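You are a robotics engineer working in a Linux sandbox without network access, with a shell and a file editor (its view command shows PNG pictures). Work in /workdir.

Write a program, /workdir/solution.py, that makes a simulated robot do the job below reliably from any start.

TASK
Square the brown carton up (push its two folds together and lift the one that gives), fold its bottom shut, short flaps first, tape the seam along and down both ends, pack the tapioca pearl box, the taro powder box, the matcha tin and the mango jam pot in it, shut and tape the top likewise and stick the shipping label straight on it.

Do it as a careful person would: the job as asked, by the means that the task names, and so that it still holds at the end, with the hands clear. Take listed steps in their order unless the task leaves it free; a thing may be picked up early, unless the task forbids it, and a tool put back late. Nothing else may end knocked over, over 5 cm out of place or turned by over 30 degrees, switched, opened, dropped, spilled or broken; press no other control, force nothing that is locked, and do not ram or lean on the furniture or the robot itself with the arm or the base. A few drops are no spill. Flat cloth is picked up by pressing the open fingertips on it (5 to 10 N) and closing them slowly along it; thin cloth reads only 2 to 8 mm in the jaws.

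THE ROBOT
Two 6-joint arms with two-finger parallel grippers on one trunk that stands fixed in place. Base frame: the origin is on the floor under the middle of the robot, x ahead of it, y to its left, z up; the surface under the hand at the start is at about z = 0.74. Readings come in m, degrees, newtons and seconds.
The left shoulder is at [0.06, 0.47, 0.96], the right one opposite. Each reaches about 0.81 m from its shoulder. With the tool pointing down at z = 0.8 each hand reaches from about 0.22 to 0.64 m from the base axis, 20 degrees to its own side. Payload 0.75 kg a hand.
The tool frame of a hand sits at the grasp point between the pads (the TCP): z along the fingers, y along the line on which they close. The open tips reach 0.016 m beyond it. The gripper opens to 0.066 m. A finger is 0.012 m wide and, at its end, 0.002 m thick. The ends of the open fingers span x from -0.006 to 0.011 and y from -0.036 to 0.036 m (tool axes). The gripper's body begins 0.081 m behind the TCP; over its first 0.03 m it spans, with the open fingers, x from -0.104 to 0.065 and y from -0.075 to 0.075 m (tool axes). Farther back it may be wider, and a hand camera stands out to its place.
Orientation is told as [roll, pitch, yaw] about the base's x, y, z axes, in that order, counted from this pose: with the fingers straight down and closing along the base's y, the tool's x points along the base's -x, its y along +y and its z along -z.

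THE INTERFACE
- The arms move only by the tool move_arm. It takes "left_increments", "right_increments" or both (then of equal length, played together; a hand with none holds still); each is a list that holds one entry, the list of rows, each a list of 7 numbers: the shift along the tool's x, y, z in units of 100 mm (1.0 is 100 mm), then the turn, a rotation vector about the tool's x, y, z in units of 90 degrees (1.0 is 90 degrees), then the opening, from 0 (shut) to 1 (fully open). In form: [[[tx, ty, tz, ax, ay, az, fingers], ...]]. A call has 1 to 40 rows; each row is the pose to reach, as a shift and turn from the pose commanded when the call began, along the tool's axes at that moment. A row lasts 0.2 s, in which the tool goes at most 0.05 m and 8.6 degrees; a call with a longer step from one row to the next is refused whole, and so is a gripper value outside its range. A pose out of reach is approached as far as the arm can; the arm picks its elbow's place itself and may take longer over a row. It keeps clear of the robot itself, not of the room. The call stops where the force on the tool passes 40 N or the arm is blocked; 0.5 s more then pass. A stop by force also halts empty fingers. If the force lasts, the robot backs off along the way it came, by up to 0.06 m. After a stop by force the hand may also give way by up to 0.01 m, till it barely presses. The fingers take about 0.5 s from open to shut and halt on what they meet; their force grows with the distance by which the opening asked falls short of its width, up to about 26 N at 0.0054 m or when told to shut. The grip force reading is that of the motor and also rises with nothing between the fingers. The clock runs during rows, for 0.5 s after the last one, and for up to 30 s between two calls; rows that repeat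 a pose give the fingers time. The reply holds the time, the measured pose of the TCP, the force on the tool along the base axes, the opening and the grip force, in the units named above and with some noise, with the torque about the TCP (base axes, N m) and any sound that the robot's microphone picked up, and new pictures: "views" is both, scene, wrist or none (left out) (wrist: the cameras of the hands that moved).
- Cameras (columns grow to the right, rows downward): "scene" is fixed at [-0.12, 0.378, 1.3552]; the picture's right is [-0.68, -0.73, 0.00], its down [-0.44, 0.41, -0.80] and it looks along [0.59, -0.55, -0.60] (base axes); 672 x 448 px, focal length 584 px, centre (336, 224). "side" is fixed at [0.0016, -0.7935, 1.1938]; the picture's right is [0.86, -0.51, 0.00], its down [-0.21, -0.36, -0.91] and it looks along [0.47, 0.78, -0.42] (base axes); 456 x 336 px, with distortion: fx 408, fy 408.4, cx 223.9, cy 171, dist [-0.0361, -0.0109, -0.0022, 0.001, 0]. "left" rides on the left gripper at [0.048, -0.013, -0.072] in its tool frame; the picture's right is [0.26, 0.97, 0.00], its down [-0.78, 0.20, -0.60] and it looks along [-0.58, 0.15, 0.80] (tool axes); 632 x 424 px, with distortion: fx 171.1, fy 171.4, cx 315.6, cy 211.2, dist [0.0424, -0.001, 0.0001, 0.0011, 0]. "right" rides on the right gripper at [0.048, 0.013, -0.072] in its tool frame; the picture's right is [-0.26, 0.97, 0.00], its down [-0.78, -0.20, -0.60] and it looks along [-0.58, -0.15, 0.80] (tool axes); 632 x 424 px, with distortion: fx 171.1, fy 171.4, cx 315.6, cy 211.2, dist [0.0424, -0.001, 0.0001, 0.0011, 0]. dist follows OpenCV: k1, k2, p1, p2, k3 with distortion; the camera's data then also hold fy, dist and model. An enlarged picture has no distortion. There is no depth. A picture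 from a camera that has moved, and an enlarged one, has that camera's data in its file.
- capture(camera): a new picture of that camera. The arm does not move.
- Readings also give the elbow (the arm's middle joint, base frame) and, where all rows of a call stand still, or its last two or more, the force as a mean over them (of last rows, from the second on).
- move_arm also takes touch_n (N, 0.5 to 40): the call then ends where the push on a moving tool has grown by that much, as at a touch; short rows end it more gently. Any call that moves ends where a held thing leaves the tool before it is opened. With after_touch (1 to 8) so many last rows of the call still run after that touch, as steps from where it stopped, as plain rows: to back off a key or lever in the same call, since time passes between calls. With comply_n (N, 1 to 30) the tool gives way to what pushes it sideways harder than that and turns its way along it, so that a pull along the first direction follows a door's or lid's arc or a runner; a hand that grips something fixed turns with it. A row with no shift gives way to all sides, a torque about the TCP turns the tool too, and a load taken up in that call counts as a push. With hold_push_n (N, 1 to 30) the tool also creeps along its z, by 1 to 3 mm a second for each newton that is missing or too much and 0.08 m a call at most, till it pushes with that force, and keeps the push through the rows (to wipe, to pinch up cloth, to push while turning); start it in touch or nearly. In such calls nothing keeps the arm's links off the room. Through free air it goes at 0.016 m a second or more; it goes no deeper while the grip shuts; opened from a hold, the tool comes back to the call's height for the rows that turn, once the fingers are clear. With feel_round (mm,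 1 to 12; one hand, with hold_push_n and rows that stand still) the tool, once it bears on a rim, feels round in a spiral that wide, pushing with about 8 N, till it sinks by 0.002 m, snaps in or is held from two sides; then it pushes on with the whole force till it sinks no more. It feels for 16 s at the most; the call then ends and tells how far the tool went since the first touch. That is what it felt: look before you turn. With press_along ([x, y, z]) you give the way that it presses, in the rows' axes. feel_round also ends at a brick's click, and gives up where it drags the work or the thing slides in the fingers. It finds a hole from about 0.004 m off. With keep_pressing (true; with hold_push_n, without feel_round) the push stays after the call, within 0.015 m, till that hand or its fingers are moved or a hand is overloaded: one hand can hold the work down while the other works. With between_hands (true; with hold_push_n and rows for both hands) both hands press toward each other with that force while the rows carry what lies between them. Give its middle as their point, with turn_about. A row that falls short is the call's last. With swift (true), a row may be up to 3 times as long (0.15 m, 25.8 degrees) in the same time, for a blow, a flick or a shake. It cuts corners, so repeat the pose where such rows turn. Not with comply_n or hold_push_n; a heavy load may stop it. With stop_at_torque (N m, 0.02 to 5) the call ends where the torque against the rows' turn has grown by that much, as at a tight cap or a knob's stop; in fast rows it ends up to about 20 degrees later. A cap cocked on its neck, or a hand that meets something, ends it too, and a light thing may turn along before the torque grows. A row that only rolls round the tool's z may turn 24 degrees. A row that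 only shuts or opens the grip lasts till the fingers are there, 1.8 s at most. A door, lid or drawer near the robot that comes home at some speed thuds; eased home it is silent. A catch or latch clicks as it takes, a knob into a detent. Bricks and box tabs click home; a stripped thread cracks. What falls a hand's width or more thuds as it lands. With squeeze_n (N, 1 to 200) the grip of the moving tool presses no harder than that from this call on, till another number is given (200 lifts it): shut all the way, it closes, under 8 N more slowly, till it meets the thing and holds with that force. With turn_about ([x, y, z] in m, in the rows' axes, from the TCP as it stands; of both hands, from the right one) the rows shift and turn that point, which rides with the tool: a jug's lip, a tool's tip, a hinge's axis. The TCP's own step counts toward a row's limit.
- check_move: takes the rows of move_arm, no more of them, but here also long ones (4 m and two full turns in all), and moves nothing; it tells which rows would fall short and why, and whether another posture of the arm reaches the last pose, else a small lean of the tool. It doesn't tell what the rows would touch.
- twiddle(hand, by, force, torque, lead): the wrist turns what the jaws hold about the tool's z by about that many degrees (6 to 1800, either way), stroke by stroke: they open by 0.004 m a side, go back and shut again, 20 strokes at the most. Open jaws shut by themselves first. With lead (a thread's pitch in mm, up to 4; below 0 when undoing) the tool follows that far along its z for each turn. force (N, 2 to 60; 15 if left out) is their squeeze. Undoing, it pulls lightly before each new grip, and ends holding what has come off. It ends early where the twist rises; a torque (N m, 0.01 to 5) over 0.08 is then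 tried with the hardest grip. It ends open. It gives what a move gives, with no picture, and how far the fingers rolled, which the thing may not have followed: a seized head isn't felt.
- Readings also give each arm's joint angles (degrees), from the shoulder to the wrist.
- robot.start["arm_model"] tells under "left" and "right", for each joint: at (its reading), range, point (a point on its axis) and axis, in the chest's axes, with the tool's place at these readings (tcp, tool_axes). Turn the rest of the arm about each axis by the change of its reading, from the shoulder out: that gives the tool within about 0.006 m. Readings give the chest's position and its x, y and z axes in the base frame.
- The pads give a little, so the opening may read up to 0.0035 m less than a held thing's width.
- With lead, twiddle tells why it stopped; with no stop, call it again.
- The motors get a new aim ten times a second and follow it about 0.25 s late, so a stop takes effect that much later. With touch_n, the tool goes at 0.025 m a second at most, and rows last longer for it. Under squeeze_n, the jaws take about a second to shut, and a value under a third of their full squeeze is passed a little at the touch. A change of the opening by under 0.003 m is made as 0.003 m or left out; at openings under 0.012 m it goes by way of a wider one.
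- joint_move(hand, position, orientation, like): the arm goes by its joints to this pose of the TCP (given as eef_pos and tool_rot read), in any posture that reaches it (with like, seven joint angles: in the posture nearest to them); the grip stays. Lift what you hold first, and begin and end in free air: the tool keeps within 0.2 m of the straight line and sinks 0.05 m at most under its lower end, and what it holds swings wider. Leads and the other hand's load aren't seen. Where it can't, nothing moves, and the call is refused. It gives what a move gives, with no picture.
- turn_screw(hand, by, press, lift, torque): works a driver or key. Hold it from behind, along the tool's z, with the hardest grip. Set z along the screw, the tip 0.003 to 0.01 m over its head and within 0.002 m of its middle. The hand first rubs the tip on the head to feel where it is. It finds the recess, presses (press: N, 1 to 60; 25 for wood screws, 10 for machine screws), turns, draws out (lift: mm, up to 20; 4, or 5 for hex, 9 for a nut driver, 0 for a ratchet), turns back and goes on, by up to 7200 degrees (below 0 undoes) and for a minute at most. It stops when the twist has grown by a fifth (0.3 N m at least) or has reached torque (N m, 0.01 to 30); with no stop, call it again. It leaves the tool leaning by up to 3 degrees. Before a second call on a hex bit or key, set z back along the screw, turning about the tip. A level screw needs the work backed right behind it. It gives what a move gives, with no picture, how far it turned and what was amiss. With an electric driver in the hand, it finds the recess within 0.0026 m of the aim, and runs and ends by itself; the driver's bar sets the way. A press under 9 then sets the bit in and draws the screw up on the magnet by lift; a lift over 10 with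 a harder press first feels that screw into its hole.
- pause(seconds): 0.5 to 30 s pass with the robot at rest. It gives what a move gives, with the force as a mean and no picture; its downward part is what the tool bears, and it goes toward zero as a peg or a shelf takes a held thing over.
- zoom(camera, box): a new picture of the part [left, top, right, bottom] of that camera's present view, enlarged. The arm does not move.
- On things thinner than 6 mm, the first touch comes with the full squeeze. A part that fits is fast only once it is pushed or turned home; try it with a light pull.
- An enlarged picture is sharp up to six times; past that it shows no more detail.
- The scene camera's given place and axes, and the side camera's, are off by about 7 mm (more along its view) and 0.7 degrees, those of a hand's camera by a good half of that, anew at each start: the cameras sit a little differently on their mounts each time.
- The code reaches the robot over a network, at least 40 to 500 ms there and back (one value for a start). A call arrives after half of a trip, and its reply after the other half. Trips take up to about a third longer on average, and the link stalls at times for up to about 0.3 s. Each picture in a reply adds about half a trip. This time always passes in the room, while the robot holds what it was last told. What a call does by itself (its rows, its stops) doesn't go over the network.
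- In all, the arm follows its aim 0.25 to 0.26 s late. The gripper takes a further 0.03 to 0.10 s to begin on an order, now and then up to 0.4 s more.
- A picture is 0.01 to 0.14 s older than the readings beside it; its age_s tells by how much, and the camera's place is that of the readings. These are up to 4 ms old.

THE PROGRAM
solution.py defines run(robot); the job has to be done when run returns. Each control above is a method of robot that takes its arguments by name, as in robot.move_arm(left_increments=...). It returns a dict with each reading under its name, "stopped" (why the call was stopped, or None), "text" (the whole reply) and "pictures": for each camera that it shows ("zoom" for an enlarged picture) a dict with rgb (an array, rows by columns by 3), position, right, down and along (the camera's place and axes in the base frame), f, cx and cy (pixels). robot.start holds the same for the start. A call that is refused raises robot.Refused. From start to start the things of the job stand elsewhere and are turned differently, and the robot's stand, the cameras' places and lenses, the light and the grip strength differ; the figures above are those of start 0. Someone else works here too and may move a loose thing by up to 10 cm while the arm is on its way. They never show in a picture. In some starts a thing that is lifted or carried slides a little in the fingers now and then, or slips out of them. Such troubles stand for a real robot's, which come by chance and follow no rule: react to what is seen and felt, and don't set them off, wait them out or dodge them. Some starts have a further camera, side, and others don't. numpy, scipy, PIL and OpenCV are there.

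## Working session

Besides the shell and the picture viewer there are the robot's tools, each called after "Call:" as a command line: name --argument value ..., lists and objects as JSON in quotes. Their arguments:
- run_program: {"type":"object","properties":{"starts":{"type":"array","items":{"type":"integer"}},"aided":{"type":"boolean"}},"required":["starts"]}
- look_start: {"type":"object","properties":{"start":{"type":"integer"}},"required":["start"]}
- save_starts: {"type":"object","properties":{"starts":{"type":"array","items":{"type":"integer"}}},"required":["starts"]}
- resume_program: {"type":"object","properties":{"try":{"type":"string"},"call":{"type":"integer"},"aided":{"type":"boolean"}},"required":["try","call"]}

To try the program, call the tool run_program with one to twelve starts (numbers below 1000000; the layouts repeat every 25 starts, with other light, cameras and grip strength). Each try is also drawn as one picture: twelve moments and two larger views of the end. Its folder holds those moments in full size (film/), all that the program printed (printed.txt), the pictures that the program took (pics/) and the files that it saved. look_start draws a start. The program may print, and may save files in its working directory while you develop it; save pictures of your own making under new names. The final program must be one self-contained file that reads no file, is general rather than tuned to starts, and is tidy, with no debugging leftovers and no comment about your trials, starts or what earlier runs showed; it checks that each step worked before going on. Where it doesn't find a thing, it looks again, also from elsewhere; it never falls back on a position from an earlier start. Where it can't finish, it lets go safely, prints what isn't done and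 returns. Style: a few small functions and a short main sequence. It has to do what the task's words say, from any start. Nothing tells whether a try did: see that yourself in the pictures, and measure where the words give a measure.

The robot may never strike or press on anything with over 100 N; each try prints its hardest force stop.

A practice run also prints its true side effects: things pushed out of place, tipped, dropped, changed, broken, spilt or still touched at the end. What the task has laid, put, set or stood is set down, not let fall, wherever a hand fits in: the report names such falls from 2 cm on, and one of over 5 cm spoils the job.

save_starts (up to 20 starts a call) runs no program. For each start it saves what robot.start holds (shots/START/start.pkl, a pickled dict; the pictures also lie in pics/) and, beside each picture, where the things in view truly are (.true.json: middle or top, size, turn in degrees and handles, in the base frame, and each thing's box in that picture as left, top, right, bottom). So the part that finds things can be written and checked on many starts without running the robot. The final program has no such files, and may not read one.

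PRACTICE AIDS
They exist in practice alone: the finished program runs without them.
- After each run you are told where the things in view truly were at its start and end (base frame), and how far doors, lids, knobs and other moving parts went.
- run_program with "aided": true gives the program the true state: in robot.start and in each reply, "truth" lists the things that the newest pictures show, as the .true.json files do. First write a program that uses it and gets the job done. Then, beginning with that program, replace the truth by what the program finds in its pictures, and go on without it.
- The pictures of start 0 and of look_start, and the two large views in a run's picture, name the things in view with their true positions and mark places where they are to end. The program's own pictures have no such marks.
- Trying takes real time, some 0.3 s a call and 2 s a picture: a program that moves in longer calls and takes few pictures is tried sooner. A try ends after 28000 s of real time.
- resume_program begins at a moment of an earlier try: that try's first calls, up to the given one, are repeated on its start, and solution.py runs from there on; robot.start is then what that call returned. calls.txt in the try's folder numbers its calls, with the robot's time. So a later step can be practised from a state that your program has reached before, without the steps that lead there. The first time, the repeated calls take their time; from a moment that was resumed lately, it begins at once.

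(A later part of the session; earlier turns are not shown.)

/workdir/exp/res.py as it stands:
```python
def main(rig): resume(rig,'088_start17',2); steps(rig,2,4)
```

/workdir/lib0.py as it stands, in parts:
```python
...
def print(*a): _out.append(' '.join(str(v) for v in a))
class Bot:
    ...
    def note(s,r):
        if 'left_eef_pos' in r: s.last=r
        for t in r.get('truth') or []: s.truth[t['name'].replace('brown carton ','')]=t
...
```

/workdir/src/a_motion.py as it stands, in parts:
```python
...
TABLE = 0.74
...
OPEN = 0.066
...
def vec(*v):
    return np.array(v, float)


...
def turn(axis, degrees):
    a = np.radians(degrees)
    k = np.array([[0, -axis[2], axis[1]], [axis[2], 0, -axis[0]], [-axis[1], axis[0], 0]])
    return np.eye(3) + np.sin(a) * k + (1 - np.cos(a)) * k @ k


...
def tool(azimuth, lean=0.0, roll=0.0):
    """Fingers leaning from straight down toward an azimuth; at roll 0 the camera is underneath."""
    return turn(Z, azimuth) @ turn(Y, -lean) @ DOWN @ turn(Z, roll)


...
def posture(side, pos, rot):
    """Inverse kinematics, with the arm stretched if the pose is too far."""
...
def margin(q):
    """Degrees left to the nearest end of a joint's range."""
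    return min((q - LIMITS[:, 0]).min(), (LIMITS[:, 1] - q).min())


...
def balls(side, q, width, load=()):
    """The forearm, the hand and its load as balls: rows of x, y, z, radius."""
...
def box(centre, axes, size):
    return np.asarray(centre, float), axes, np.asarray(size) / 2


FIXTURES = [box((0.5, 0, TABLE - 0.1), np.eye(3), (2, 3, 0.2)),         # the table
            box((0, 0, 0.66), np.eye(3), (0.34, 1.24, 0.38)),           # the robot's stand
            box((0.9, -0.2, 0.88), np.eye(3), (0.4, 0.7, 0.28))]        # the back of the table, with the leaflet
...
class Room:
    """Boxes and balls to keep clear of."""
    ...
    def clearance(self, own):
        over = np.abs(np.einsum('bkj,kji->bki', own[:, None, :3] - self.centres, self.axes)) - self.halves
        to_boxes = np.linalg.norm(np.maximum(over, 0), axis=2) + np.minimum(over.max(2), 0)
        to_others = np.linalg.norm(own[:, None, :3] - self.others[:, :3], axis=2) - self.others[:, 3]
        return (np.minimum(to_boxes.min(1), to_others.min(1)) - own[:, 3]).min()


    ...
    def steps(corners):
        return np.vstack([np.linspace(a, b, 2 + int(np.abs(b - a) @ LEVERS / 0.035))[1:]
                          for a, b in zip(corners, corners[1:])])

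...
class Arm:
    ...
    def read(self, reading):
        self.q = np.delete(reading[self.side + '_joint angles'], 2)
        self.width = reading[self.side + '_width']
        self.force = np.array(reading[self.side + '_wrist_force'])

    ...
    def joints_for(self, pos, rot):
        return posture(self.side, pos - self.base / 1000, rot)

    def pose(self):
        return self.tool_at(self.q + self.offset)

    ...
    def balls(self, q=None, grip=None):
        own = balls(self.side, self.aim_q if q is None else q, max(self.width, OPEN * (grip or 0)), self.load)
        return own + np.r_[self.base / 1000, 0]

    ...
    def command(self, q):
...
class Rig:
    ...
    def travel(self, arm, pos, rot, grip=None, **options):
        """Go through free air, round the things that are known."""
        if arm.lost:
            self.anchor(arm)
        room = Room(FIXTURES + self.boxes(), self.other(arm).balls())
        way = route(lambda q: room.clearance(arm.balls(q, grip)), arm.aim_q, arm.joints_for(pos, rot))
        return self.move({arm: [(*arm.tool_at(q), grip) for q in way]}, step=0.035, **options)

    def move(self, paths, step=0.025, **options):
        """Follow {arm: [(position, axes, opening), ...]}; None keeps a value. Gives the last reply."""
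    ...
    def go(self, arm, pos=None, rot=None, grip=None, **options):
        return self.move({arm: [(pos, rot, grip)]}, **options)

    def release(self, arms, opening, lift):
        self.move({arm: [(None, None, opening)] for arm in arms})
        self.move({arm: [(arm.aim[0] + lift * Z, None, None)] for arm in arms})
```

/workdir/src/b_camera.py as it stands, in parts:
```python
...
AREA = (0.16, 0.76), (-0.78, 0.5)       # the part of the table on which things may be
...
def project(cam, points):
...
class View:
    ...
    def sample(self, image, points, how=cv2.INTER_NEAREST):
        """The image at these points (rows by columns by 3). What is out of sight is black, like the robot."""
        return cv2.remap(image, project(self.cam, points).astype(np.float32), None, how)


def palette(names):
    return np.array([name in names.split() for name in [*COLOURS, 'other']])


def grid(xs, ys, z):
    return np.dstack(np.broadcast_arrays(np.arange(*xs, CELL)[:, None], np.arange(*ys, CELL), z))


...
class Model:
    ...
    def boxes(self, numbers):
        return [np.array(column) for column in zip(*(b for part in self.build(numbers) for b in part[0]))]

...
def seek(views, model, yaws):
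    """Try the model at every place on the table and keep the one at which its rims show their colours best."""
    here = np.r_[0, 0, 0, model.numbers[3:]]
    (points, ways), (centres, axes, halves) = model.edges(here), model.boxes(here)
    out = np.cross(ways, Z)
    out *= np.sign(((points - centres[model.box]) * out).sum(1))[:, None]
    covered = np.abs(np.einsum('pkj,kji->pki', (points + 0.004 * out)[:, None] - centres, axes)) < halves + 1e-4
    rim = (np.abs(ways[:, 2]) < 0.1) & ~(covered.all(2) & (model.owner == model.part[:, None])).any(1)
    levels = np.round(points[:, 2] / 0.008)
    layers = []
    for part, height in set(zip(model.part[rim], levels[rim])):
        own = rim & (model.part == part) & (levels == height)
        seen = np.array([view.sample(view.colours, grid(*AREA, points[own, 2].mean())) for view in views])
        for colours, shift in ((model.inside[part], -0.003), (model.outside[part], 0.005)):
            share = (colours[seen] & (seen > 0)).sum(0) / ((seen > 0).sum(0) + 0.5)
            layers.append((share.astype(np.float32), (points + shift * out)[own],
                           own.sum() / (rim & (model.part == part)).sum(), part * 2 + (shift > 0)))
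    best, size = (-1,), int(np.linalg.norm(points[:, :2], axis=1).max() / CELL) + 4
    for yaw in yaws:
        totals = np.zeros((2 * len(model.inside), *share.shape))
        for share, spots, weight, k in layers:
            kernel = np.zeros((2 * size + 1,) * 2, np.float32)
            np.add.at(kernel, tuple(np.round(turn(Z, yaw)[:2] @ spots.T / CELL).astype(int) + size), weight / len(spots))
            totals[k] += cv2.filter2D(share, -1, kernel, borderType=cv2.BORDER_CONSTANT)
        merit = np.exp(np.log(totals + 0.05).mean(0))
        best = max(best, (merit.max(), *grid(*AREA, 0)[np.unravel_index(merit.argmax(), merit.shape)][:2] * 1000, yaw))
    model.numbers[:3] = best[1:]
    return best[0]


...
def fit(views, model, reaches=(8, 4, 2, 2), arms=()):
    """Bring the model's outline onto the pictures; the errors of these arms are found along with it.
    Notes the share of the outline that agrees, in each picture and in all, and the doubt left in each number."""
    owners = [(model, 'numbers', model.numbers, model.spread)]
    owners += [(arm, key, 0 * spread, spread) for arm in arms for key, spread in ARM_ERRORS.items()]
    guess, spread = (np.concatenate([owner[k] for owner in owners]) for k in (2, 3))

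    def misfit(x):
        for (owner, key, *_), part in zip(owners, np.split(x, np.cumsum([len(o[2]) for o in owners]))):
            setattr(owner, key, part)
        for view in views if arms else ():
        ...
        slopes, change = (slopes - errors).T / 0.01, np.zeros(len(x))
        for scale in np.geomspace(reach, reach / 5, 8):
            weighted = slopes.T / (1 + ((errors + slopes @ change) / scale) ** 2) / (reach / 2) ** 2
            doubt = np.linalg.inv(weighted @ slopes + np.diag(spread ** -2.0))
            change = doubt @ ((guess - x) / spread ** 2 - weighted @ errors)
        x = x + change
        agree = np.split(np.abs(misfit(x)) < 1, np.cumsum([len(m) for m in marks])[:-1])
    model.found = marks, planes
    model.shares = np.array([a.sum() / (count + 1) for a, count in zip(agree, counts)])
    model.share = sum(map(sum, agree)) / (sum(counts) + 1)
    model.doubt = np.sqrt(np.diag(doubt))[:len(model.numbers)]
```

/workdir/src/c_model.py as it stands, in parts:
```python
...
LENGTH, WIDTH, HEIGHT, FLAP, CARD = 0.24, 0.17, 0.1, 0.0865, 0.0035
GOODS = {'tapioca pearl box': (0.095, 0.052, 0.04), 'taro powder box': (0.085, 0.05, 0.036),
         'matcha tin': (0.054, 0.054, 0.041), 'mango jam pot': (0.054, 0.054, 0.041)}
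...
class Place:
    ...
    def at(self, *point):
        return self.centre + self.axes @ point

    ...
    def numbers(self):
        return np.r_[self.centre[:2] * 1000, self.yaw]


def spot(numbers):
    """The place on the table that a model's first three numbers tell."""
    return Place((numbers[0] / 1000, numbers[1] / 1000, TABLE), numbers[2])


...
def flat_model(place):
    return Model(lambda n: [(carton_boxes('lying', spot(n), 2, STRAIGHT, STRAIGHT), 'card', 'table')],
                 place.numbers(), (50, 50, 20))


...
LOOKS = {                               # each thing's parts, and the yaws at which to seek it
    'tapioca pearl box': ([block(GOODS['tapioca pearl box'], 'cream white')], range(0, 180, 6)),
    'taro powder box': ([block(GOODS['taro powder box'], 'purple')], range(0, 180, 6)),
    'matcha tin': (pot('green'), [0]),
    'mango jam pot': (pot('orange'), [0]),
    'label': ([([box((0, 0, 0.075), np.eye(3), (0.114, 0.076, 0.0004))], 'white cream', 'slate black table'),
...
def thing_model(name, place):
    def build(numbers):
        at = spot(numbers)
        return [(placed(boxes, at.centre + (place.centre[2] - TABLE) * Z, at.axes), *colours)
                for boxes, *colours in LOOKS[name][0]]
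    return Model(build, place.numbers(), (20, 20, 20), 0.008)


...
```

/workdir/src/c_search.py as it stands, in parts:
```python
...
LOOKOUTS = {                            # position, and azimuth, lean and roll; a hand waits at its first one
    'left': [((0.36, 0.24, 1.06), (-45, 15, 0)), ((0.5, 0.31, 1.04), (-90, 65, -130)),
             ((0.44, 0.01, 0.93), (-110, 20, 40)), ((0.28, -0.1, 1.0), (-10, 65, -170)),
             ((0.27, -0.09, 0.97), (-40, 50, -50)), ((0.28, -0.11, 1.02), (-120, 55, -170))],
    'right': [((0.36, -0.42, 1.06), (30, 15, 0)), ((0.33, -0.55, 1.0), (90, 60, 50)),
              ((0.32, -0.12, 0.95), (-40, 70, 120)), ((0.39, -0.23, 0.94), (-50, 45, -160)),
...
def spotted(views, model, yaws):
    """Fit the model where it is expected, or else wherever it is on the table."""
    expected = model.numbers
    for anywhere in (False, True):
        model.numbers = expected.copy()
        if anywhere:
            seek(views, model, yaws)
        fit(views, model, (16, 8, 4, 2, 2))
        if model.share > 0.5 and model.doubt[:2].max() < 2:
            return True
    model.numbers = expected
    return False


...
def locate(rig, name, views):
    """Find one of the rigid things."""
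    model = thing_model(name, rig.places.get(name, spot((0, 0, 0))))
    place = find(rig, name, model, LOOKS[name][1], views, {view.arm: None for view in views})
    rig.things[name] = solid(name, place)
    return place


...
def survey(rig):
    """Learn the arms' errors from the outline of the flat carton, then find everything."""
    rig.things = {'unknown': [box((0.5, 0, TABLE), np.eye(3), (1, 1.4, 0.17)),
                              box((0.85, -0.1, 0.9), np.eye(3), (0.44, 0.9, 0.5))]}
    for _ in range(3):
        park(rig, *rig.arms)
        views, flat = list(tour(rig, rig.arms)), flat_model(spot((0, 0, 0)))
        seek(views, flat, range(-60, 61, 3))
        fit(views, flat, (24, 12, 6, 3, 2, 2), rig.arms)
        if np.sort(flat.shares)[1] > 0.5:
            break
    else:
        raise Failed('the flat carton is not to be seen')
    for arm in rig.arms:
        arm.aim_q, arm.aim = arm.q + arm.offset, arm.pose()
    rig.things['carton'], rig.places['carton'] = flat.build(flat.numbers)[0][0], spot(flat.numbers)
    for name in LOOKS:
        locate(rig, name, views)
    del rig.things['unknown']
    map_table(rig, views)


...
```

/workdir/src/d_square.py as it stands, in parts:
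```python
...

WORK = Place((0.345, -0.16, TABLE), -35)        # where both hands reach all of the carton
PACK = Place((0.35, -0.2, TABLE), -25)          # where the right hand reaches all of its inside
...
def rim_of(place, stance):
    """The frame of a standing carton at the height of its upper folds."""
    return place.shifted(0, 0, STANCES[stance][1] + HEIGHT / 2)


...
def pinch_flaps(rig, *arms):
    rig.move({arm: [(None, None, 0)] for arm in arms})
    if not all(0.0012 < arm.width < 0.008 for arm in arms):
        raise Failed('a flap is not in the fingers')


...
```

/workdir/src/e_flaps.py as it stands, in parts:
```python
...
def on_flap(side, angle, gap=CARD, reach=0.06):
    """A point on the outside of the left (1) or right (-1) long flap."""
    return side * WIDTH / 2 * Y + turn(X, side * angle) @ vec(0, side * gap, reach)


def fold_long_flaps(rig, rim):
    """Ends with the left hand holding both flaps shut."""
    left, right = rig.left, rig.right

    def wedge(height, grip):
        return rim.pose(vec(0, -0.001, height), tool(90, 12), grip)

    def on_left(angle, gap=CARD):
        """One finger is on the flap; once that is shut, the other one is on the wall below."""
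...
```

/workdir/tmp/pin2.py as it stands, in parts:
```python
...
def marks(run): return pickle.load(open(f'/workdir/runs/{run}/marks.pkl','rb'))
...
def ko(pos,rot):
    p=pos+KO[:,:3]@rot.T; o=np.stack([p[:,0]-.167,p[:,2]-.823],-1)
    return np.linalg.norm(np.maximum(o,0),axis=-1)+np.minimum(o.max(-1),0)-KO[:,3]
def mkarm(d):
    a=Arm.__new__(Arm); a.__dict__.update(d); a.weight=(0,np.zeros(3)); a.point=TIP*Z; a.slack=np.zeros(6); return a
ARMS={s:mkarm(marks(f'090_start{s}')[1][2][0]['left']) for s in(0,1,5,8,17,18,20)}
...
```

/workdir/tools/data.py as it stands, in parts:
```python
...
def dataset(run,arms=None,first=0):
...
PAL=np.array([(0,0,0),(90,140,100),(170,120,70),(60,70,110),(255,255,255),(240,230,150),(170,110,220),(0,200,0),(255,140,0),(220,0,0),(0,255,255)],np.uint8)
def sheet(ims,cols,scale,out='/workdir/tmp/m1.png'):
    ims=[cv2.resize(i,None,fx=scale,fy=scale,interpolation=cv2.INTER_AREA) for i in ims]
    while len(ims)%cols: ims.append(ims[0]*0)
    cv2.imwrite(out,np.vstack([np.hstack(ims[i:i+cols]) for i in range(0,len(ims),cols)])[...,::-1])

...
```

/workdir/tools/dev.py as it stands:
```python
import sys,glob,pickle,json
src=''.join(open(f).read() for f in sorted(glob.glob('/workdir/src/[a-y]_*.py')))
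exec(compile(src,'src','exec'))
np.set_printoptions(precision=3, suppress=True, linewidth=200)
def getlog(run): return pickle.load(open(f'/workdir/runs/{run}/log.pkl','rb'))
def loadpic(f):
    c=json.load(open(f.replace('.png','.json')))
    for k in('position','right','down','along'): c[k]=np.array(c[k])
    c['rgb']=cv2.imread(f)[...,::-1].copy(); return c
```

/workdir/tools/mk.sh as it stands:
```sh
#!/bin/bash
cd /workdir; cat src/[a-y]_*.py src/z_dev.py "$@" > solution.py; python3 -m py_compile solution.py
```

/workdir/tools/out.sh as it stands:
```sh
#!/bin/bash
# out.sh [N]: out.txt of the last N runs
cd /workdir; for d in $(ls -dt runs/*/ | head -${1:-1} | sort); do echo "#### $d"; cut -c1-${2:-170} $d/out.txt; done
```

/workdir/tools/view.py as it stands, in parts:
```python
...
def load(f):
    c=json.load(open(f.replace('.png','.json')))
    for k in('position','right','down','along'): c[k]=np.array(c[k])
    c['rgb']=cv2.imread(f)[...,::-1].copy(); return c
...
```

```bash
cd /workdir && cat runs/090_start14/out.txt | cut -c1-150 | head -12; cat > tmp/m14.py <<'E'
exec(open('/workdir/tools/data.py').read())
arms,V,T=dataset('090_start14'); V=V[:12]
L=getlog('090_start14')
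e=[e for e in L if e['n']>V[-1].n+6][0]
for s,a in arms.items(): a.base,a.offset,a.mount=(e['arms'][s][k] for k in('base','offset','mount')); print(s,a.table)
for v in V: v.locate()
t=T['mango jam pot']; P=vec(*t['centre']); print(P)
ims=[];cl=[]
for v in V:
    u,w=project(v.cam,P)
    if 25<u<607 and 25<w<399:
        u,w=int(u),int(w); ims.append(cv2.resize(v.cam['rgb'][w-25:w+25,u-25:u+25],None,fx=4,fy=4,interpolation=cv2.INTER_NEAREST)); cl.append(cv2.resize(PAL[v.colours[w-25:w+25,u-25:u+25]],None,fx=4,fy=4,interpolation=cv2.INTER_NEAREST))
sheet(ims[:7]+cl[:7],min(7,len(ims)),1)
m=thing_model('mango jam pot',spot((*P[:2]*1e3,0))); fit(V,m,(16,8,4,2,2)); print(m.numbers,m.share,m.shares,m.doubt)
m=thing_model('mango jam pot',spot((0,0,0))); print(seek(V,m,[0]),m.numbers)
E
python3 tmp/m14.py
```

```text
== 0 survey at call 0
[41] tapioc 346 201 3 sh 0.74 e 3 -1 -1  
[41] taro p 418 120 163 sh 0.79 e 2 -1 -1  
[41] matcha 394 292 -6 sh 0.68 e 2 -1 -6  
[80] mango  0 0 0 sh 0.09 e -489 -290 0  TOUR
[80] RETRY the mango jam pot is not to be seen
[127] tapioc 346 201 3 sh 0.77 e 2 -1 -1  
[127] taro p 418 120 163 sh 0.81 e 2 -1 -1  
[127] matcha 394 292 -5 sh 0.69 e 2 -1 -4  
[166] mango  0 0 0 sh 0.08 e -489 -290 0  TOUR
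[166] RETRY the mango jam pot is not to be seen
[213] tapioc 346 201 3 sh 0.73 e 3 -1 -1  
left [-0.149 -0.041  5.045]
right [-0.094 -0.067  4.734]
[0.489 0.29  0.76 ]
[491.714 289.687   1.936] 0.36363636363636365 [0.766 0.    0.    0.    0.    0.    0.    0.    0.    0.    0.    0.222] [ 0.821  0.582 17.602]
0.44577240925420797 [ 712. -264.    0.]
```

View /workdir/tmp/m1.png

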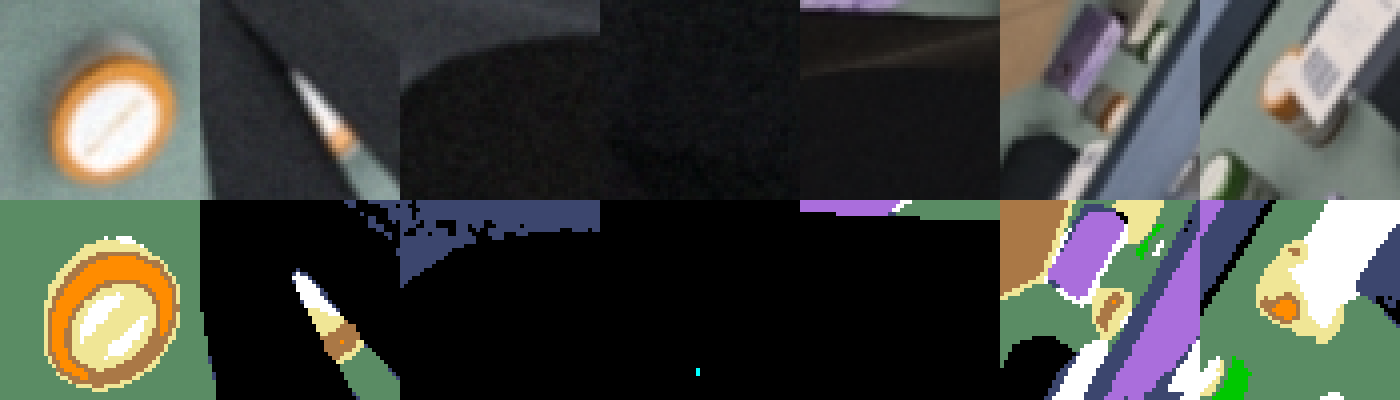

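```bash
cd /workdir && cat > tmp/cov.py <<'E'
exec(open('/workdir/tools/data.py').read())
P=[]
for s in range(25):
    T={t['name']:t for f in glob.glob(f'/workdir/shots/{s}/pics/*.true.json') for t in (lambda j:j['things'] if isinstance(j,dict) else j)(json.load(open(f)))}
    P+=[T[n]['centre'][:2] for n in GOODS if n in T]
P=np.array(P); print(len(P),P.min(0),P.max(0),np.percentile(P,[5,25,50,75,95],axis=0).T)
arms,V,T=dataset('090_start14'); V=V[:12]
mask={}
for s in('left','right'):
    vs=[v for v in V if v.arm.side==s]; mask[s]=(cv2.erode((np.mean([v.colours==0 for v in vs],0)<.6).astype(np.uint8),np.ones((9,9))),vs[0])
G=np.array([(x,y,TABLE+.04) for x in np.arange(.26,.67,.02) for y in np.arange(-.1,.43,.02)])
def quality(side,pos,rot):
    m,v=mask[side]; eye=pos+rot@v.seat; ax=rot@v.seat_axes; cam=dict(v.cam); cam.update(zip(('position','right','down','along'),(eye,*ax.T)))
    ok=np.ones(len(G),bool)
    for d in((.03,0,0),(-.03,0,0),(0,.03,0),(0,-.03,0)):
        uv=project(cam,G+d); ins=(uv[:,0]>5)&(uv[:,0]<626)&(uv[:,1]>5)&(uv[:,1]<418); u=np.clip(uv,0,(631,423)).astype(int)
        ok&=ins&(m[u[:,1],u[:,0]]>0)
    r=eye-G; d=np.linalg.norm(r,axis=1)
    return ok*np.minimum(1,(r[:,2]/d)*(.27/d))
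Q=np.array([quality(s,vec(*p),tool(*a)) for s in LOOKOUTS for p,a in LOOKOUTS[s]])
def score(Q): S=np.sort(Q,0); return np.percentile(S[-1],3),np.percentile(S[-2],10),S[-1].mean(),S[-2].mean()
print(np.round(Q.mean(1),2),np.round(score(Q),2))
room=Room(FIXTURES+[box((0.5, 0, TABLE), np.eye(3), (1, 1.4, 0.17)),box((0.85, -0.1, 0.9), np.eye(3), (0.44, 0.9, 0.5))])
C=[]
for p in product((.3,.36,.42,.48,.54),(0.0,.06,.12,.2,.28,.36),(.9,.95,1.0)):
    for a in product(range(-90,91,30),(5,20,35),(0,180)):
        q=posture('left',vec(*p),tool(*a))
        if margin(q)>15 and room.clearance(balls('left',q,OPEN))>.035: C.append((p,a,quality('left',vec(*p),tool(*a))))
for k in range(3):
    p,a,q=max(C,key=lambda c:sum(score(np.vstack([Q,c[2]])))); Q=np.vstack([Q,q]); print(p,a,np.round(score(Q),2))
E
python3 tmp/cov.py
```

```text
100 [ 0.224 -0.094] [0.632 0.375] [[0.3   0.344 0.412 0.477 0.587]
 [0.004 0.084 0.147 0.227 0.315]]
[0.38 0.32 0.16 0.16 0.11 0.14 0.06 0.1  0.06 0.1  0.17 0.16] [0.09 0.09 0.63 0.4 ]
(0.3, 0.2, 1.0) (60, 35, 180) [0.35 0.31 0.69 0.53]
(0.48, 0.12, 1.0) (-60, 35, 180) [0.48 0.38 0.75 0.58]
(0.48, 0.2, 0.95) (0, 35, 180) [0.54 0.45 0.8  0.64]
```

```bash
cd /workdir && python3 - <<'E'
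p='src/b_camera.py'; s=open(p).read()
s=s.replace('''        return cv2.remap(image, project(self.cam, points).astype(np.float32), None, how)
''','''        return cv2.remap(image, project(self.cam, points).astype(np.float32), None, how)

    def weight(self, points):
        """Near views count for more."""
        return (0.4 / np.linalg.norm(points - self.eye, axis=-1)) ** 4
''')
s=s.replace('''        seen = np.array([view.sample(view.colours, grid(*AREA, points[own, 2].mean())) for view in views])
''','''        cells = grid(*AREA, points[own, 2].mean())
        seen = np.array([view.sample(view.colours, cells) for view in views])
        weights = (seen > 0) * np.array([view.weight(cells) for view in views])
''').replace("share = (colours[seen] & (seen > 0)).sum(0) / ((seen > 0).sum(0) + 0.5)","share = (colours[seen] * weights).sum(0) / (weights.sum(0) + 0.5)")
s=s.replace('''    model.shares = np.array([a.sum() / (count + 1) for a, count in zip(agree, counts)])
    model.share = sum(map(sum, agree)) / (sum(counts) + 1)
''','''    weights = np.array([view.weight(model.boxes(model.numbers)[0].mean(0)) for view in views])
    model.share = weights @ [a.sum() for a in agree] / (weights @ counts + 1)
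''').replace("Notes the share of the outline that agrees, in each picture and in all, and the doubt left in each number.","Notes the share of the outline that agrees, and the doubt left in each number.")
open(p,'w').write(s)
p='src/c_search.py'; s=open(p).read()
s=s.replace("if np.sort(flat.shares)[1] > 0.5:","rig.note('flat', flat)\n        if flat.share > 0.75:")
s=s.replace("""[((0.36, 0.24, 1.06), (-45, 15, 0)), ((0.5, 0.31, 1.04), (-90, 65, -130)),
             ((0.44""","""[((0.36, 0.24, 1.06), (-45, 15, 0)), ((0.3, 0.2, 1.0), (60, 35, 180)),
             ((0.48, 0.12, 1.0), (-60, 35, 180)), ((0.5, 0.31, 1.04), (-90, 65, -130)),
             ((0.44""")
open(p,'w').write(s)
E
cat > tmp/sv.py <<'E'
exec(open('/workdir/tools/data.py').read())
for run in sys.argv[1:]:
    arms,V,T=dataset(run); V=V[:12]; T=V[-1].truth
    flat=flat_model(spot((0,0,0))); seek(V,flat,range(-60,61,3)); fit(V,flat,(24,12,6,3,2,2),list(arms.values()))
    out=[]
    for name in LOOKS:
        m=thing_model(name,spot((0,0,0))); ok=spotted(V,m,LOOKS[name][1])
        out.append(f"{name[:5]} {m.share:.2f}"+('' if ok else ' NO')+(' FAR' if name in T and np.linalg.norm(m.numbers[:2]-vec(*T[name]['centre'][:2])*1e3)>10 else ''))
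    print(run,'%.2f'%flat.share,*out,sep=' | ')
E
(python3 tmp/sv.py 090_start{14,0,1,5} > tmp/a.txt &) ; python3 tmp/sv.py 090_start{8,17,18,20} 084_start{2,12}; sleep 5; cat tmp/a.txt
```

```text
090_start8 | 0.96 | tapio 0.85 | taro  0.93 | match 0.75 | mango 0.93 | label 0.78 | tape  0.89
090_start17 | 0.91 | tapio 0.84 | taro  0.93 | match 0.87 | mango 0.97 | label 0.84 | tape  0.85
090_start18 | 0.92 | tapio 0.60 | taro  0.83 | match 0.94 | mango 0.93 | label 0.75 | tape  0.79
090_start20 | 0.96 | tapio 0.79 | taro  0.82 | match 0.73 | mango 0.73 | label 0.81 | tape  0.84
084_start2 | 0.96 | tapio 0.83 | taro  0.66 | match 0.91 | mango 0.96 | label 0.68 | tape  0.82
084_start12 | 0.97 | tapio 0.75 | taro  0.97 | match 0.92 | mango 0.97 | label 0.81 | tape  0.91
090_start14 | 0.90 | tapio 0.75 | taro  0.68 | match 0.91 | mango 0.65 | label 0.73 | tape  0.56
090_start0 | 0.98 | tapio 0.72 | taro  0.87 | match 0.90 | mango 0.95 | label 0.73 | tape  0.83
090_start1 | 0.94 | tapio 0.86 | taro  0.85 | match 0.80 | mango 0.71 | label 0.76 | tape  0.82
090_start5 | 0.98 | tapio 0.69 | taro  0.73 | match 0.94 | mango 0.70 | label 0.80 | tape  0.60
```

```bash
cd /workdir && sed -i 's/if model.share > 0.5 and model.doubt/if model.share > 0.42 and model.doubt/' src/c_search.py && cat > tmp/lf.py <<'E'
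__name__='x'
exec(open('/workdir/tmp/pin2.py').read())
L=ARMS[1]; Rr=mkarm(marks('090_start1')[1][2][0]['right']); L.push=Rr.push=0*Z; L.width=.004; L.load=Rr.load=[]
def gap(a,b): return (np.linalg.norm(a[:,None,:3]-b[:,:3],axis=2)-a[:,None,3]-b[:,3]).min()
for x in(-.085,-.1):
 for lean in(35,45,55,65):
  for roll in(0,180):
    out=[]
    for stance in('on its flaps','upright'):
        rim=rim_of(WORK,stance); body=Room([box(rim.at(0,0,-.1),rim.axes,(.247,.177,.2))]); rf=Room([box(rim.at(0,-.087,.043),rim.axes,(.24,.004,.087))])
        P=[rim.pose(on_flap(1,a,CARD/2,.054)+x*X,turn(X,a)@tool(0,lean,roll)) for a in(0,30,60)]
        Q=[L.joints_for(*p[:2]) for p in P]; B=[L.balls(q) for q in Q]
        w=Rr.balls(Rr.joints_for(*rim.pose(vec(0,0,-.017),tool(90,12))[:2]),1)
        pr=[Rr.balls(Rr.joints_for(*rim.pose(on_flap(-1,a)+.02*X,tool(90,25))[:2]),1) for a in(0,45,90)]
        out.append((round(min(map(margin,Q))),round(min(ko(*L.command(q)).min() for q in Q)*1e3),round(min(body.clearance(b[:7]) for b in B)*1e3),round(min(rf.clearance(b) for b in B)*1e3),round(min(gap(b,w) for b in B)*1e3),round(min(gap(B[2],p) for p in pr)*1e3)))
    print(x,lean,roll,out,Q[0].round(),Q[2].round())
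print('margin, keepout, body, right flap, wedge, right push')
E
python3 tmp/lf.py
```

```text
-0.085 35 0 [(-9, 109, 6, -17, 16, -1), (-9, 34, 4, -16, 19, -3)] [ 69.  29.  85. -30.  40.  53.] [ 85.  79.  11. -65. 100.  23.]
-0.085 35 180 [(-9, 108, 6, 14, 3, 23), (-9, 33, 4, 8, 3, 18)] [  69.   29.   85.  -30.   40. -127.] [  85.   79.   11.  -65.  100. -157.]
-0.085 45 0 [(16, 103, 11, -17, 30, 20), (9, 26, 11, -17, 30, 20)] [ 71.  27.  94. -53.  32.  76.] [ 86.  61.  50. -70.  85.  42.]
-0.085 45 180 [(16, 103, 11, 16, 17, 35), (9, 26, 11, 16, 17, 35)] [  71.   27.   94.  -53.   32. -104.] [  86.   61.   50.  -70.   85. -138.]
-0.085 55 0 [(24, 96, 19, -12, 37, 43), (16, 19, 19, -12, 37, 43)] [ 73.  27. 100. -82.  31. 105.] [ 86.  54.  66. -79.  75.  53.]
-0.085 55 180 [(24, 96, 19, 23, 31, 53), (16, 19, 19, 23, 31, 53)] [ 73.  27. 100. -82.  31. -75.] [  86.   54.   66.  -79.   75. -127.]
-0.085 65 0 [(29, 89, 27, 9, 38, 66), (19, 13, 27, 9, 38, 66)] [  75.   29.  105. -107.   37.  130.] [ 86.  51.  78. -91.  69.  65.]
-0.085 65 180 [(29, 88, 27, 36, 38, 71), (19, 13, 27, 36, 38, 71)] [  75.   29.  105. -107.   37.  -50.] [  86.   51.   78.  -91.   69. -115.]
-0.1 35 0 [(3, 107, 15, -16, 26, 11), (1, 28, 15, -16, 26, 11)] [ 70.  26.  89. -32.  39.  56.] [ 86.  69.  31. -64.  97.  33.]
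-0.1 35 180 [(3, 106, 15, 13, 15, 32), (1, 27, 15, 13, 15, 32)] [  70.   26.   89.  -32.   39. -124.] [  86.   69.   31.  -64.   97. -147.]
-0.1 45 0 [(19, 100, 25, -16, 41, 35), (12, 21, 25, -16, 41, 35)] [ 73.  25.  97. -55.  32.  79.] [ 87.  58.  55. -70.  85.  45.]
-0.1 45 180 [(19, 100, 25, 17, 31, 50), (12, 20, 25, 17, 31, 50)] [  73.   25.   97.  -55.   32. -101.] [  87.   58.   55.  -70.   85. -135.]
-0.1 55 0 [(26, 93, 34, 1, 48, 58), (17, 13, 34, 1, 48, 58)] [ 75.  25. 104. -84.  32. 108.] [ 88.  53.  70. -79.  76.  56.]
-0.1 55 180 [(26, 92, 34, 29, 45, 68), (17, 13, 34, 29, 45, 68)] [ 75.  25. 104. -84.  32. -72.] [  88.   53.   70.  -79.   76. -124.]
-0.1 65 0 [(31, 86, 42, 24, 49, 81), (21, 7, 42, 24, 49, 81)] [  76.   27.  108. -107.   39.  132.] [ 87.  49.  81. -91.  70.  66.]
-0.1 65 180 [(31, 85, 42, 44, 49, 85), (21, 6, 42, 44, 49, 85)] [  76.   27.  108. -107.   39.  -48.] [  87.   49.   81.  -91.   70. -114.]
margin, keepout, body, right flap, wedge, right push
```

```bash
cd /workdir && python3 - <<'E'
p='src/e_flaps.py'; s=open(p).read()
a=s.index('def fold_long_flaps')
s=s[:a]+'''def hold_short_flaps(rig, rim):
    """Short flaps that stand a little high jam the long ones. So the right fingers spread between them and bear
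    down, while the left hand turns its long flap over them."""
    left, right = rig.arms

    def wedge(height, grip):
        return rim.pose(vec(0, -0.001, height), tool(90, 12), grip)

    rig.travel(left, *pinch_long(rim, 0, FLAP + 0.02)[:2], 1)
    rig.move({left: [pinch_long(rim, 0)]}, step=0.012)
    pinch_flaps(rig, left)
    rig.travel(right, *wedge(0.11, 0.5))
    rig.move({right: [wedge(0.012, 0.5)]}, step=0.015)
    rig.go(right, grip=1)
    rig.move({right: [wedge(-0.017, 1)]}, step=0.008)
    rig.move({left: [pinch_long(rim, angle) for angle in range(10, 61, 10)]}, step=0.012)
    rig.go(right, grip=0.5)
    rig.move({right: [wedge(0.11, 0.5)]})


def fold_long_flaps(rig, rim):
    """Ends with the left hand astride the seam, holding both flaps shut."""
    left, right = rig.arms

    def on_right(*point):
        return rim.pose(on_flap(-1, *point) + 0.01 * X, tool(90, 25), 1)

    def astride(angle, gap=CARD, height=0.0):
        rot = tool(-40, 40)
        return rim.pose(on_flap(1, angle, gap) + vec(-0.07, 0, height) - OPEN / 2 * rot[:, 1], rot, 1)

    hold_short_flaps(rig, rim)
    rig.travel(right, *on_right(0, 0.03))
    rig.move({right: [on_right(0)]}, step=0.008)
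    for angle in (20, 40, 60, 80, 88):
        right.push = rim.axes @ turn(X, -angle) @ Y * 7.5
        left.push = -0.7 * right.push * (X + Y)
        rig.move({left: [pinch_long(rim, 60)], right: [on_right(angle)]}, step=0.008)
    left.push, right.push = 0 * Z, -14 * Z
    rig.move({left: [pinch_long(rim, angle) for angle in (60, 45, 30)], right: [on_right(90)] * 3}, step=0.012)
    rig.release([left], 0.6, 0.07)
    rig.travel(left, *astride(30, 0.02, 0.05))
    rig.move({left: [astride(30, 0.02)]}, step=0.012)
    for angle in (40, 55, 70, 80, 90):
        left.push = rim.axes @ turn(X, angle) @ Y * -6
        rig.move({left: [astride(angle)]}, step=0.01)
    left.push, right.push = -18 * Z, 0 * Z
    rig.go(left)
    rig.move({right: [on_right(90, 0.05, 0.01)]})
'''
s=s.replace('''def hold_short_flaps''','''def pinch_long(rim, angle, reach=0.054):
    return rim.pose(on_flap(1, angle, CARD / 2, reach) - 0.085 * X, turn(X, angle) @ tool(0, 50, 180))


def hold_short_flaps''')
open(p,'w').write(s)
E
echo "def main(rig): resume(rig,'090_start1',6); watch(rig); steps(rig,6,6)" > exp/res.py; tools/mk.sh exp/res.py
```

```text
(no output)
```

Call:
resume_program --try "090_start1" --call 176 --aided true

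```text
start 1: the program ran to its end; ended at 531 s after 67 calls; force stops 0; side effects: parcel front bottom is still touched; picture: runs/094_start1/film.png
truly, at the start (base frame, m): brown carton middle [0.435, -0.125, 0.742], turned -62.0 degrees; tapioca pearl box middle [0.321, 0.245, 0.76], turned -9.0 degrees; brown carton inside top [0.395, -0.146, 0.828], turned -62.0 degrees; taro powder box middle [0.352, 0.101, 0.758], turned 67.0 degrees; matcha tin middle [0.465, 0.144, 0.76], turned 144.0 degrees; mango jam pot middle [0.601, 0.278, 0.76], turned 63.0 degrees; shipping label middle [0.59, 0.153, 0.815], turned -123.0 degrees; label feeder middle [0.611, 0.139, 0.777], turned -123.0 degrees; brown carton left bottom flap middle [0.339, -0.136, 0.749], turned to 0.0 degrees (shut 90.0, open 0.0); brown carton front bottom flap middle [0.352, -0.169, 0.742], turned to 0.0 degrees (shut 90.0, open 0.0); brown carton left wall middle [0.418, -0.094, 0.749], turned to 2.0 degrees (shut 90.0, open 0.0); brown carton left top flap middle [0.498, -0.051, 0.749], turned to 0.0 degrees (shut 90.0, open 0.0); brown carton front top flap middle [0.518, -0.08, 0.742], turned to 0.0 degrees (shut 90.0, open 0.0); brown carton back bottom flap middle [0.432, -0.319, 0.752], turned to 0.0 degrees (shut 90.0, open 0.0); brown carton back wall middle [0.515, -0.274, 0.752], turned to 178.0 degrees (shut 90.0, open 0.0); brown carton right bottom flap middle [0.452, -0.348, 0.745], turned to -0.0 degrees (shut 90.0, open 0.0)
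truly, at the end (base frame, m): brown carton middle [0.401, -0.084, 0.876], turned 149.0 degrees; tapioca pearl box middle [0.321, 0.245, 0.76], turned -9.0 degrees; brown carton inside top [0.356, -0.158, 0.921], turned 149.0 degrees; taro powder box middle [0.352, 0.101, 0.758], turned 67.0 degrees; matcha tin middle [0.465, 0.144, 0.76], turned 144.0 degrees; mango jam pot middle [0.601, 0.278, 0.76], turned 63.0 degrees; shipping label middle [0.59, 0.153, 0.815], turned -123.0 degrees; brown carton right bottom flap middle [0.289, -0.117, 0.922], turned to 92.1 degrees (shut 90.0, open 0.0); brown carton back bottom flap middle [0.33, -0.203, 0.953], turned to 53.4 degrees (shut 90.0, open 0.0); brown carton right wall middle [0.252, -0.096, 0.876], turned to 90.2 degrees (shut 90.0, open 0.0); brown carton front bottom flap middle [0.379, -0.121, 0.927], turned to 90.4 degrees (shut 90.0, open 0.0); brown carton back wall middle [0.312, -0.233, 0.876], turned to 89.8 degrees (shut 90.0, open 0.0); brown carton left bottom flap middle [0.424, -0.199, 0.922], turned to 92.0 degrees (shut 90.0, open 0.0); brown carton right top flap middle [0.253, -0.096, 0.786], turned to 1.0 degrees (shut 90.0, open 0.0); brown carton left wall middle [0.461, -0.221, 0.876], turned to 90.2 degrees (shut 90.0, open 0.0); brown carton front top flap middle [0.401, -0.083, 0.783], turned to -0.2 degrees (shut 90.0, open 0.0)
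truly, parts that move: brown carton left bottom flap turns from 90 (shut) to 0 (open) degrees: 0 at the start, -0.7 to 138.7 on the way, 92 at the end; brown carton front bottom flap turns from 90 (shut) to 0 (open) degrees: 0 at the start, -4.3 to 90.4 on the way, 90.4 at the end; brown carton left wall turns from 90 (shut) to 0 (open) degrees: 2 at the start, 2 to 135 on the way, 90.2 at the end; brown carton left top flap turns from 90 (shut) to 0 (open) degrees: 0 at the start, 0 to 0 on the way, 0 at the end; brown carton front top flap turns from 90 (shut) to 0 (open) degrees: 0 at the start, -3.9 to 0.7 on the way, -0.2 at the end; brown carton back bottom flap turns from 90 (shut) to 0 (open) degrees: 0 at the start, -4.7 to 90.4 on the way, 53.4 at the end; brown carton back wall turns from 90 (shut) to 0 (open) degrees: 178 at the start, 45 to 178 on the way, 89.8 at the end; brown carton right bottom flap turns from 90 (shut) to 0 (open) degrees: -0 at the start, -4.9 to 139.6 on the way, 92.1 at the end
```

```bash
cd /workdir && tools/out.sh 1 150
```

```text
#### runs/094_start1/
== 6 fold_long at call 176
[178] travel [ 347. -160.  146.] lbf=84 rbf=85 | l[-1  1  2]
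[180] travel [ 347. -160.  146.] lbf=84 rbf=85 | r[-2 -2  1]
[184] carton 345 -158 -35 89 sh 0.96 e -1 2 0 lbf=84 rbf=85 
[187] travel [ 347. -160.  146.] lbf=84 rbf=85 | l[-1 -1 -4]
[189] hold_short_f [ 347. -160.  146.] lbf=84 rbf=85 | l[-1 -1 -3]
[191] pinch_flaps [ 347. -158.  146.] lbf=84 rbf=85 | l[-1 -1 -3]
[193] travel [ 347. -158.  146.] lbf=84 rbf=85 | r[ 0 -2 -3]
[195] hold_short_f [ 347. -158.  146.] lbf=84 rbf=85 | r[ 0 -1 -2]
[197] go [ 347. -158.  146.] lbf=84 rbf=85 | r[ 0 -1 -2]
[199] hold_short_f [ 347. -158.  146.] lbf=98 rbf=97 | r[ 0 -1 -2]
[201] hold_short_f [ 348. -160.  146.] fbf=56 lbf=99 rbf=98 | l[2 1 0]
[203] go [ 347. -160.  146.] fbf=56 rbf=87 | r[ 0 -2 -4]
[205] hold_short_f [ 347. -160.  146.] fbf=56 rbf=87 | r[ 0  1 -2]
[207] travel [ 347. -160.  146.] fbf=57 rbf=87 | r[ 0  2 -5]
[209] fold_long_fl [ 349. -160.  146.] bbf=3 fbf=57 rbf=87 | r[ 0 -2 -7]
[211] fold_long_fl [ 353. -158.  148.] bbf=21 fbf=58 rbf=87 | l[ 4  2 -2] r[ 1  1 -5]
[213] fold_long_fl [ 353. -158.  148.] bbf=41 fbf=58 | l[ 4  1 -3] r[ 1 -1 -7]
[215] fold_long_fl [ 355. -156.  148.] bbf=56 fbf=59 | l[ 5  2 -3] r[ 1 -3 -2]
[217] fold_long_fl [ 362. -152.  150.] bbf=67 btf=-3 fbf=60 | l[ 8  6 -4] r[ 6 -4  7]
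[219] fold_long_fl [ 363. -151.  150.] bbf=68 btf=-4 fbf=60 | l[ 9  6 -4] r[ 7 -4 15]
[221] fold_long_fl [ 358. -156.  149.] fbf=30 | l[ 3  1 -4] r[ 4 -5 -1]
[223] release [ 358. -156.  149.] fbf=30 | l[ 3  1 -4]
[225] release [ 358. -156.  149.] fbf=28 | l[ 3  0 -3]
[227] travel [ 358. -156.  149.] fbf=28 | l[ 0  0 -3]
[229] fold_long_fl [ 358. -156.  149.] fbf=28 | l[-1 -1 -3]
[231] fold_long_fl [ 358. -156.  149.] fbf=51 | l[-6 -1 -8]
[233] fold_long_fl [ 358. -156.  149.] fbf=63 | l[-3  1 -6]
[235] fold_long_fl [ 358. -156.  149.] fbf=79 | l[ 0  2 -6]
[237] fold_long_fl [ 358. -156.  149.]  | l[ 1  2 -4]
[239] fold_long_fl [ 358. -156.  149.]  | l[2 2 3]
[241] go [ 358. -156.  149.]  | l[2 3 3]
[243] fold_long_fl [ 357. -158.  149.] bbf=53 | r[0 1 1]
== end at call 243
```

```bash
cd /workdir && python3 - <<'E'
p='src/e_flaps.py'; s=open(p).read()
s=s.replace('''    for angle in (20, 40, 60, 80, 88):
        right.push = rim.axes @ turn(X, -angle) @ Y * 7.5
        left.push = -0.7 * right.push * (X + Y)
        rig.move({left: [pinch_long(rim, 60)], right: [on_right(angle)]}, step=0.008)
    left.push, right.push = 0 * Z, -14 * Z
    rig.move({left: [pinch_long(rim, angle) for angle in (60, 45, 30)], right: [on_right(90)] * 3}, step=0.012)
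''','''    for angle, other in ((20, 60), (40, 60), (55, 45), (75, 35), (88, 30)):
        right.push = rim.axes @ turn(X, -angle) @ Y * 7.5
        left.push = -right.push * (X + Y)
        rig.move({left: [pinch_long(rim, other)], right: [on_right(angle)]}, step=0.008)
    left.push, right.push = 0 * Z, -14 * Z
    rig.move({left: [pinch_long(rim, 30)], right: [on_right(90)]})
''').replace("vec(-0.07, 0, height)","vec(-0.055, 0, height)").replace("on_flap(-1, *point) + 0.01 * X","on_flap(-1, *point) + 0.025 * X")
open(p,'w').write(s)
E
echo "def main(rig): resume(rig,'090_start1',6); watch(rig); steps(rig,6,6); del rig.move; steps(rig,7,7)" > exp/res.py; tools/mk.sh exp/res.py
```

```text
(no output)
```

Call:
resume_program --try "090_start1" --call 176 --aided true

```text
start 1: the program ran to its end; ended at 635 s after 110 calls; force stops 0; side effects: none; picture: runs/095_start1/film.png
truly, at the start (base frame, m): brown carton middle [0.435, -0.125, 0.742], turned -62.0 degrees; tapioca pearl box middle [0.321, 0.245, 0.76], turned -9.0 degrees; brown carton inside top [0.395, -0.146, 0.828], turned -62.0 degrees; taro powder box middle [0.352, 0.101, 0.758], turned 67.0 degrees; matcha tin middle [0.465, 0.144, 0.76], turned 144.0 degrees; mango jam pot middle [0.601, 0.278, 0.76], turned 63.0 degrees; shipping label middle [0.59, 0.153, 0.815], turned -123.0 degrees; label feeder middle [0.611, 0.139, 0.777], turned -123.0 degrees; brown carton left bottom flap middle [0.339, -0.136, 0.749], turned to 0.0 degrees (shut 90.0, open 0.0); brown carton front bottom flap middle [0.352, -0.169, 0.742], turned to 0.0 degrees (shut 90.0, open 0.0); brown carton left wall middle [0.418, -0.094, 0.749], turned to 2.0 degrees (shut 90.0, open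 0.0); brown carton left top flap middle [0.498, -0.051, 0.749], turned to 0.0 degrees (shut 90.0, open 0.0); brown carton front top flap middle [0.518, -0.08, 0.742], turned to 0.0 degrees (shut 90.0, open 0.0); brown carton back bottom flap middle [0.432, -0.319, 0.752], turned to 0.0 degrees (shut 90.0, open 0.0); brown carton back wall middle [0.515, -0.274, 0.752], turned to 178.0 degrees (shut 90.0, open 0.0); brown carton right bottom flap middle [0.452, -0.348, 0.745], turned to -0.0 degrees (shut 90.0, open 0.0)
truly, at the end (base frame, m): brown carton middle [0.399, -0.081, 0.876], turned 150.0 degrees; tapioca pearl box middle [0.321, 0.245, 0.76], turned -9.0 degrees; brown carton inside top [0.356, -0.156, 0.921], turned 150.0 degrees; taro powder box middle [0.352, 0.101, 0.758], turned 67.0 degrees; matcha tin middle [0.465, 0.144, 0.76], turned 144.0 degrees; mango jam pot middle [0.601, 0.278, 0.76], turned 63.0 degrees; shipping label middle [0.59, 0.153, 0.815], turned -123.0 degrees; brown carton front bottom flap middle [0.378, -0.119, 0.927], turned to 90.3 degrees (shut 90.0, open 0.0); red tape gun middle [0.469, -0.626, 0.769], turned 1.0 degrees; brown carton right bottom flap middle [0.286, -0.117, 0.923], turned to 90.0 degrees (shut 90.0, open 0.0); brown carton left bottom flap middle [0.424, -0.194, 0.923], turned to 90.0 degrees (shut 90.0, open 0.0); brown carton back bottom flap middle [0.332, -0.193, 0.927], turned to 90.2 degrees (shut 90.0, open 0.0); brown carton right wall middle [0.249, -0.095, 0.876], turned to 89.1 degrees (shut 90.0, open 0.0); brown carton left wall middle [0.461, -0.217, 0.876], turned to 89.1 degrees (shut 90.0, open 0.0); brown carton back wall middle [0.311, -0.231, 0.876], turned to 90.9 degrees (shut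 90.0, open 0.0); brown carton front top flap middle [0.399, -0.082, 0.783], turned to 1.5 degrees (shut 90.0, open 0.0)
truly, parts that move: brown carton left bottom flap turns from 90 (shut) to 0 (open) degrees: 0 at the start, 0 to 98.9 on the way, 90 at the end; brown carton front bottom flap turns from 90 (shut) to 0 (open) degrees: 0 at the start, -1.3 to 90.3 on the way, 90.3 at the end; brown carton left wall turns from 90 (shut) to 0 (open) degrees: 2 at the start, 2 to 89.2 on the way, 89.1 at the end; brown carton left top flap turns from 90 (shut) to 0 (open) degrees: 0 at the start, 0 to 0 on the way, 0 at the end; brown carton front top flap turns from 90 (shut) to 0 (open) degrees: 0 at the start, -0.9 to 1.8 on the way, 1.5 at the end; brown carton back bottom flap turns from 90 (shut) to 0 (open) degrees: 0 at the start, 0 to 90.3 on the way, 90.2 at the end; brown carton back wall turns from 90 (shut) to 0 (open) degrees: 178 at the start, 90.8 to 178 on the way, 90.9 at the end; brown carton right bottom flap turns from 90 (shut) to 0 (open) degrees: -0 at the start, -0 to 98.1 on the way, 90 at the end
```

```bash
cd /workdir && tools/out.sh 1 150 | tail -n +14
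```

```text
[203] go [ 347. -161.  146.] fbf=56 rbf=86 | r[ 0 -2 -4]
[205] hold_short_f [ 347. -161.  146.] fbf=56 rbf=86 | r[ 1 -1 -2]
[207] travel [ 347. -161.  146.] fbf=56 rbf=86 | r[ 0  0 -6]
[209] fold_long_fl [ 349. -160.  146.] bbf=3 fbf=56 rbf=86 | r[ 0 -2 -6]
[211] fold_long_fl [ 353. -159.  150.] bbf=22 fbf=58 rbf=87 | l[ 2 -1 -2] r[ 2  1 -4]
[213] fold_long_fl [ 354. -160.  150.] bbf=41 fbf=58 | l[ 1 -1 -3] r[ 0 -1 -6]
[215] fold_long_fl [ 352. -158.  151.] bbf=57 fbf=45 | l[-3 -2 -5] r[-1 -2 -7]
[217] fold_long_fl [ 356. -157.  151.] bbf=76 fbf=36 | l[ 0 -1 -4] r[ 0 -1 -4]
[219] fold_long_fl [ 356. -156.  150.] fbf=30 | l[ 0  0 -5] r[ 0 -1 -3]
[221] fold_long_fl [ 356. -155.  150.] fbf=30 | l[ 1  1 -5] r[ 0 -1 -1]
[223] release [ 356. -155.  150.] fbf=30 | l[ 1  1 -5]
[225] release [ 356. -155.  150.] fbf=28 | l[ 2  0 -3]
[227] travel [ 356. -155.  150.] fbf=28 | l[1 0 1]
[229] fold_long_fl [ 356. -155.  150.] fbf=28 | l[ 0  0 -3]
[231] fold_long_fl [ 356. -155.  150.] fbf=49 | l[-5 -1 -8]
[233] fold_long_fl [ 356. -155.  150.] fbf=62 | l[-2  1 -5]
[235] fold_long_fl [ 356. -155.  150.] fbf=75 | l[ 1  1 -3]
[237] fold_long_fl [ 356. -156.  151.] fbf=86 | l[ 2  1 -2]
[239] fold_long_fl [ 356. -156.  151.]  | l[3 2 3]
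[241] go [ 356. -156.  151.]  | l[3 2 3]
[243] fold_long_fl [ 355. -157.  150.]  | r[0 0 0]
== end at call 243
== 7 tape at call 243
[252] carton 352 -157 -30 89 sh 0.96 e -2 -1 0  TOUR
[255] tape g 370 -642 1 sh 0.69 e -5 -1 0  
[277] TEXT heard: snap
[277] rips [1, 4, 5, 2]
[286] tape g 377 -644 0 sh 0.76 e -4 0 -1  
== end at call 286
```

```bash
cd /workdir && sed -i 's/on_flap(-1, \*point) + 0.025 \* X/on_flap(-1, *point) - 0.01 * X/' src/e_flaps.py && sed -i 's/^WORK = Place((0.345, -0.16, TABLE), -35)  /WORK = Place((0.342, -0.162, TABLE), -36) /' src/d_square.py
cat > exp/all.py <<'E'
def main(rig): steps(rig)
E
tools/mk.sh exp/all.py
```

```text
(no output)
```

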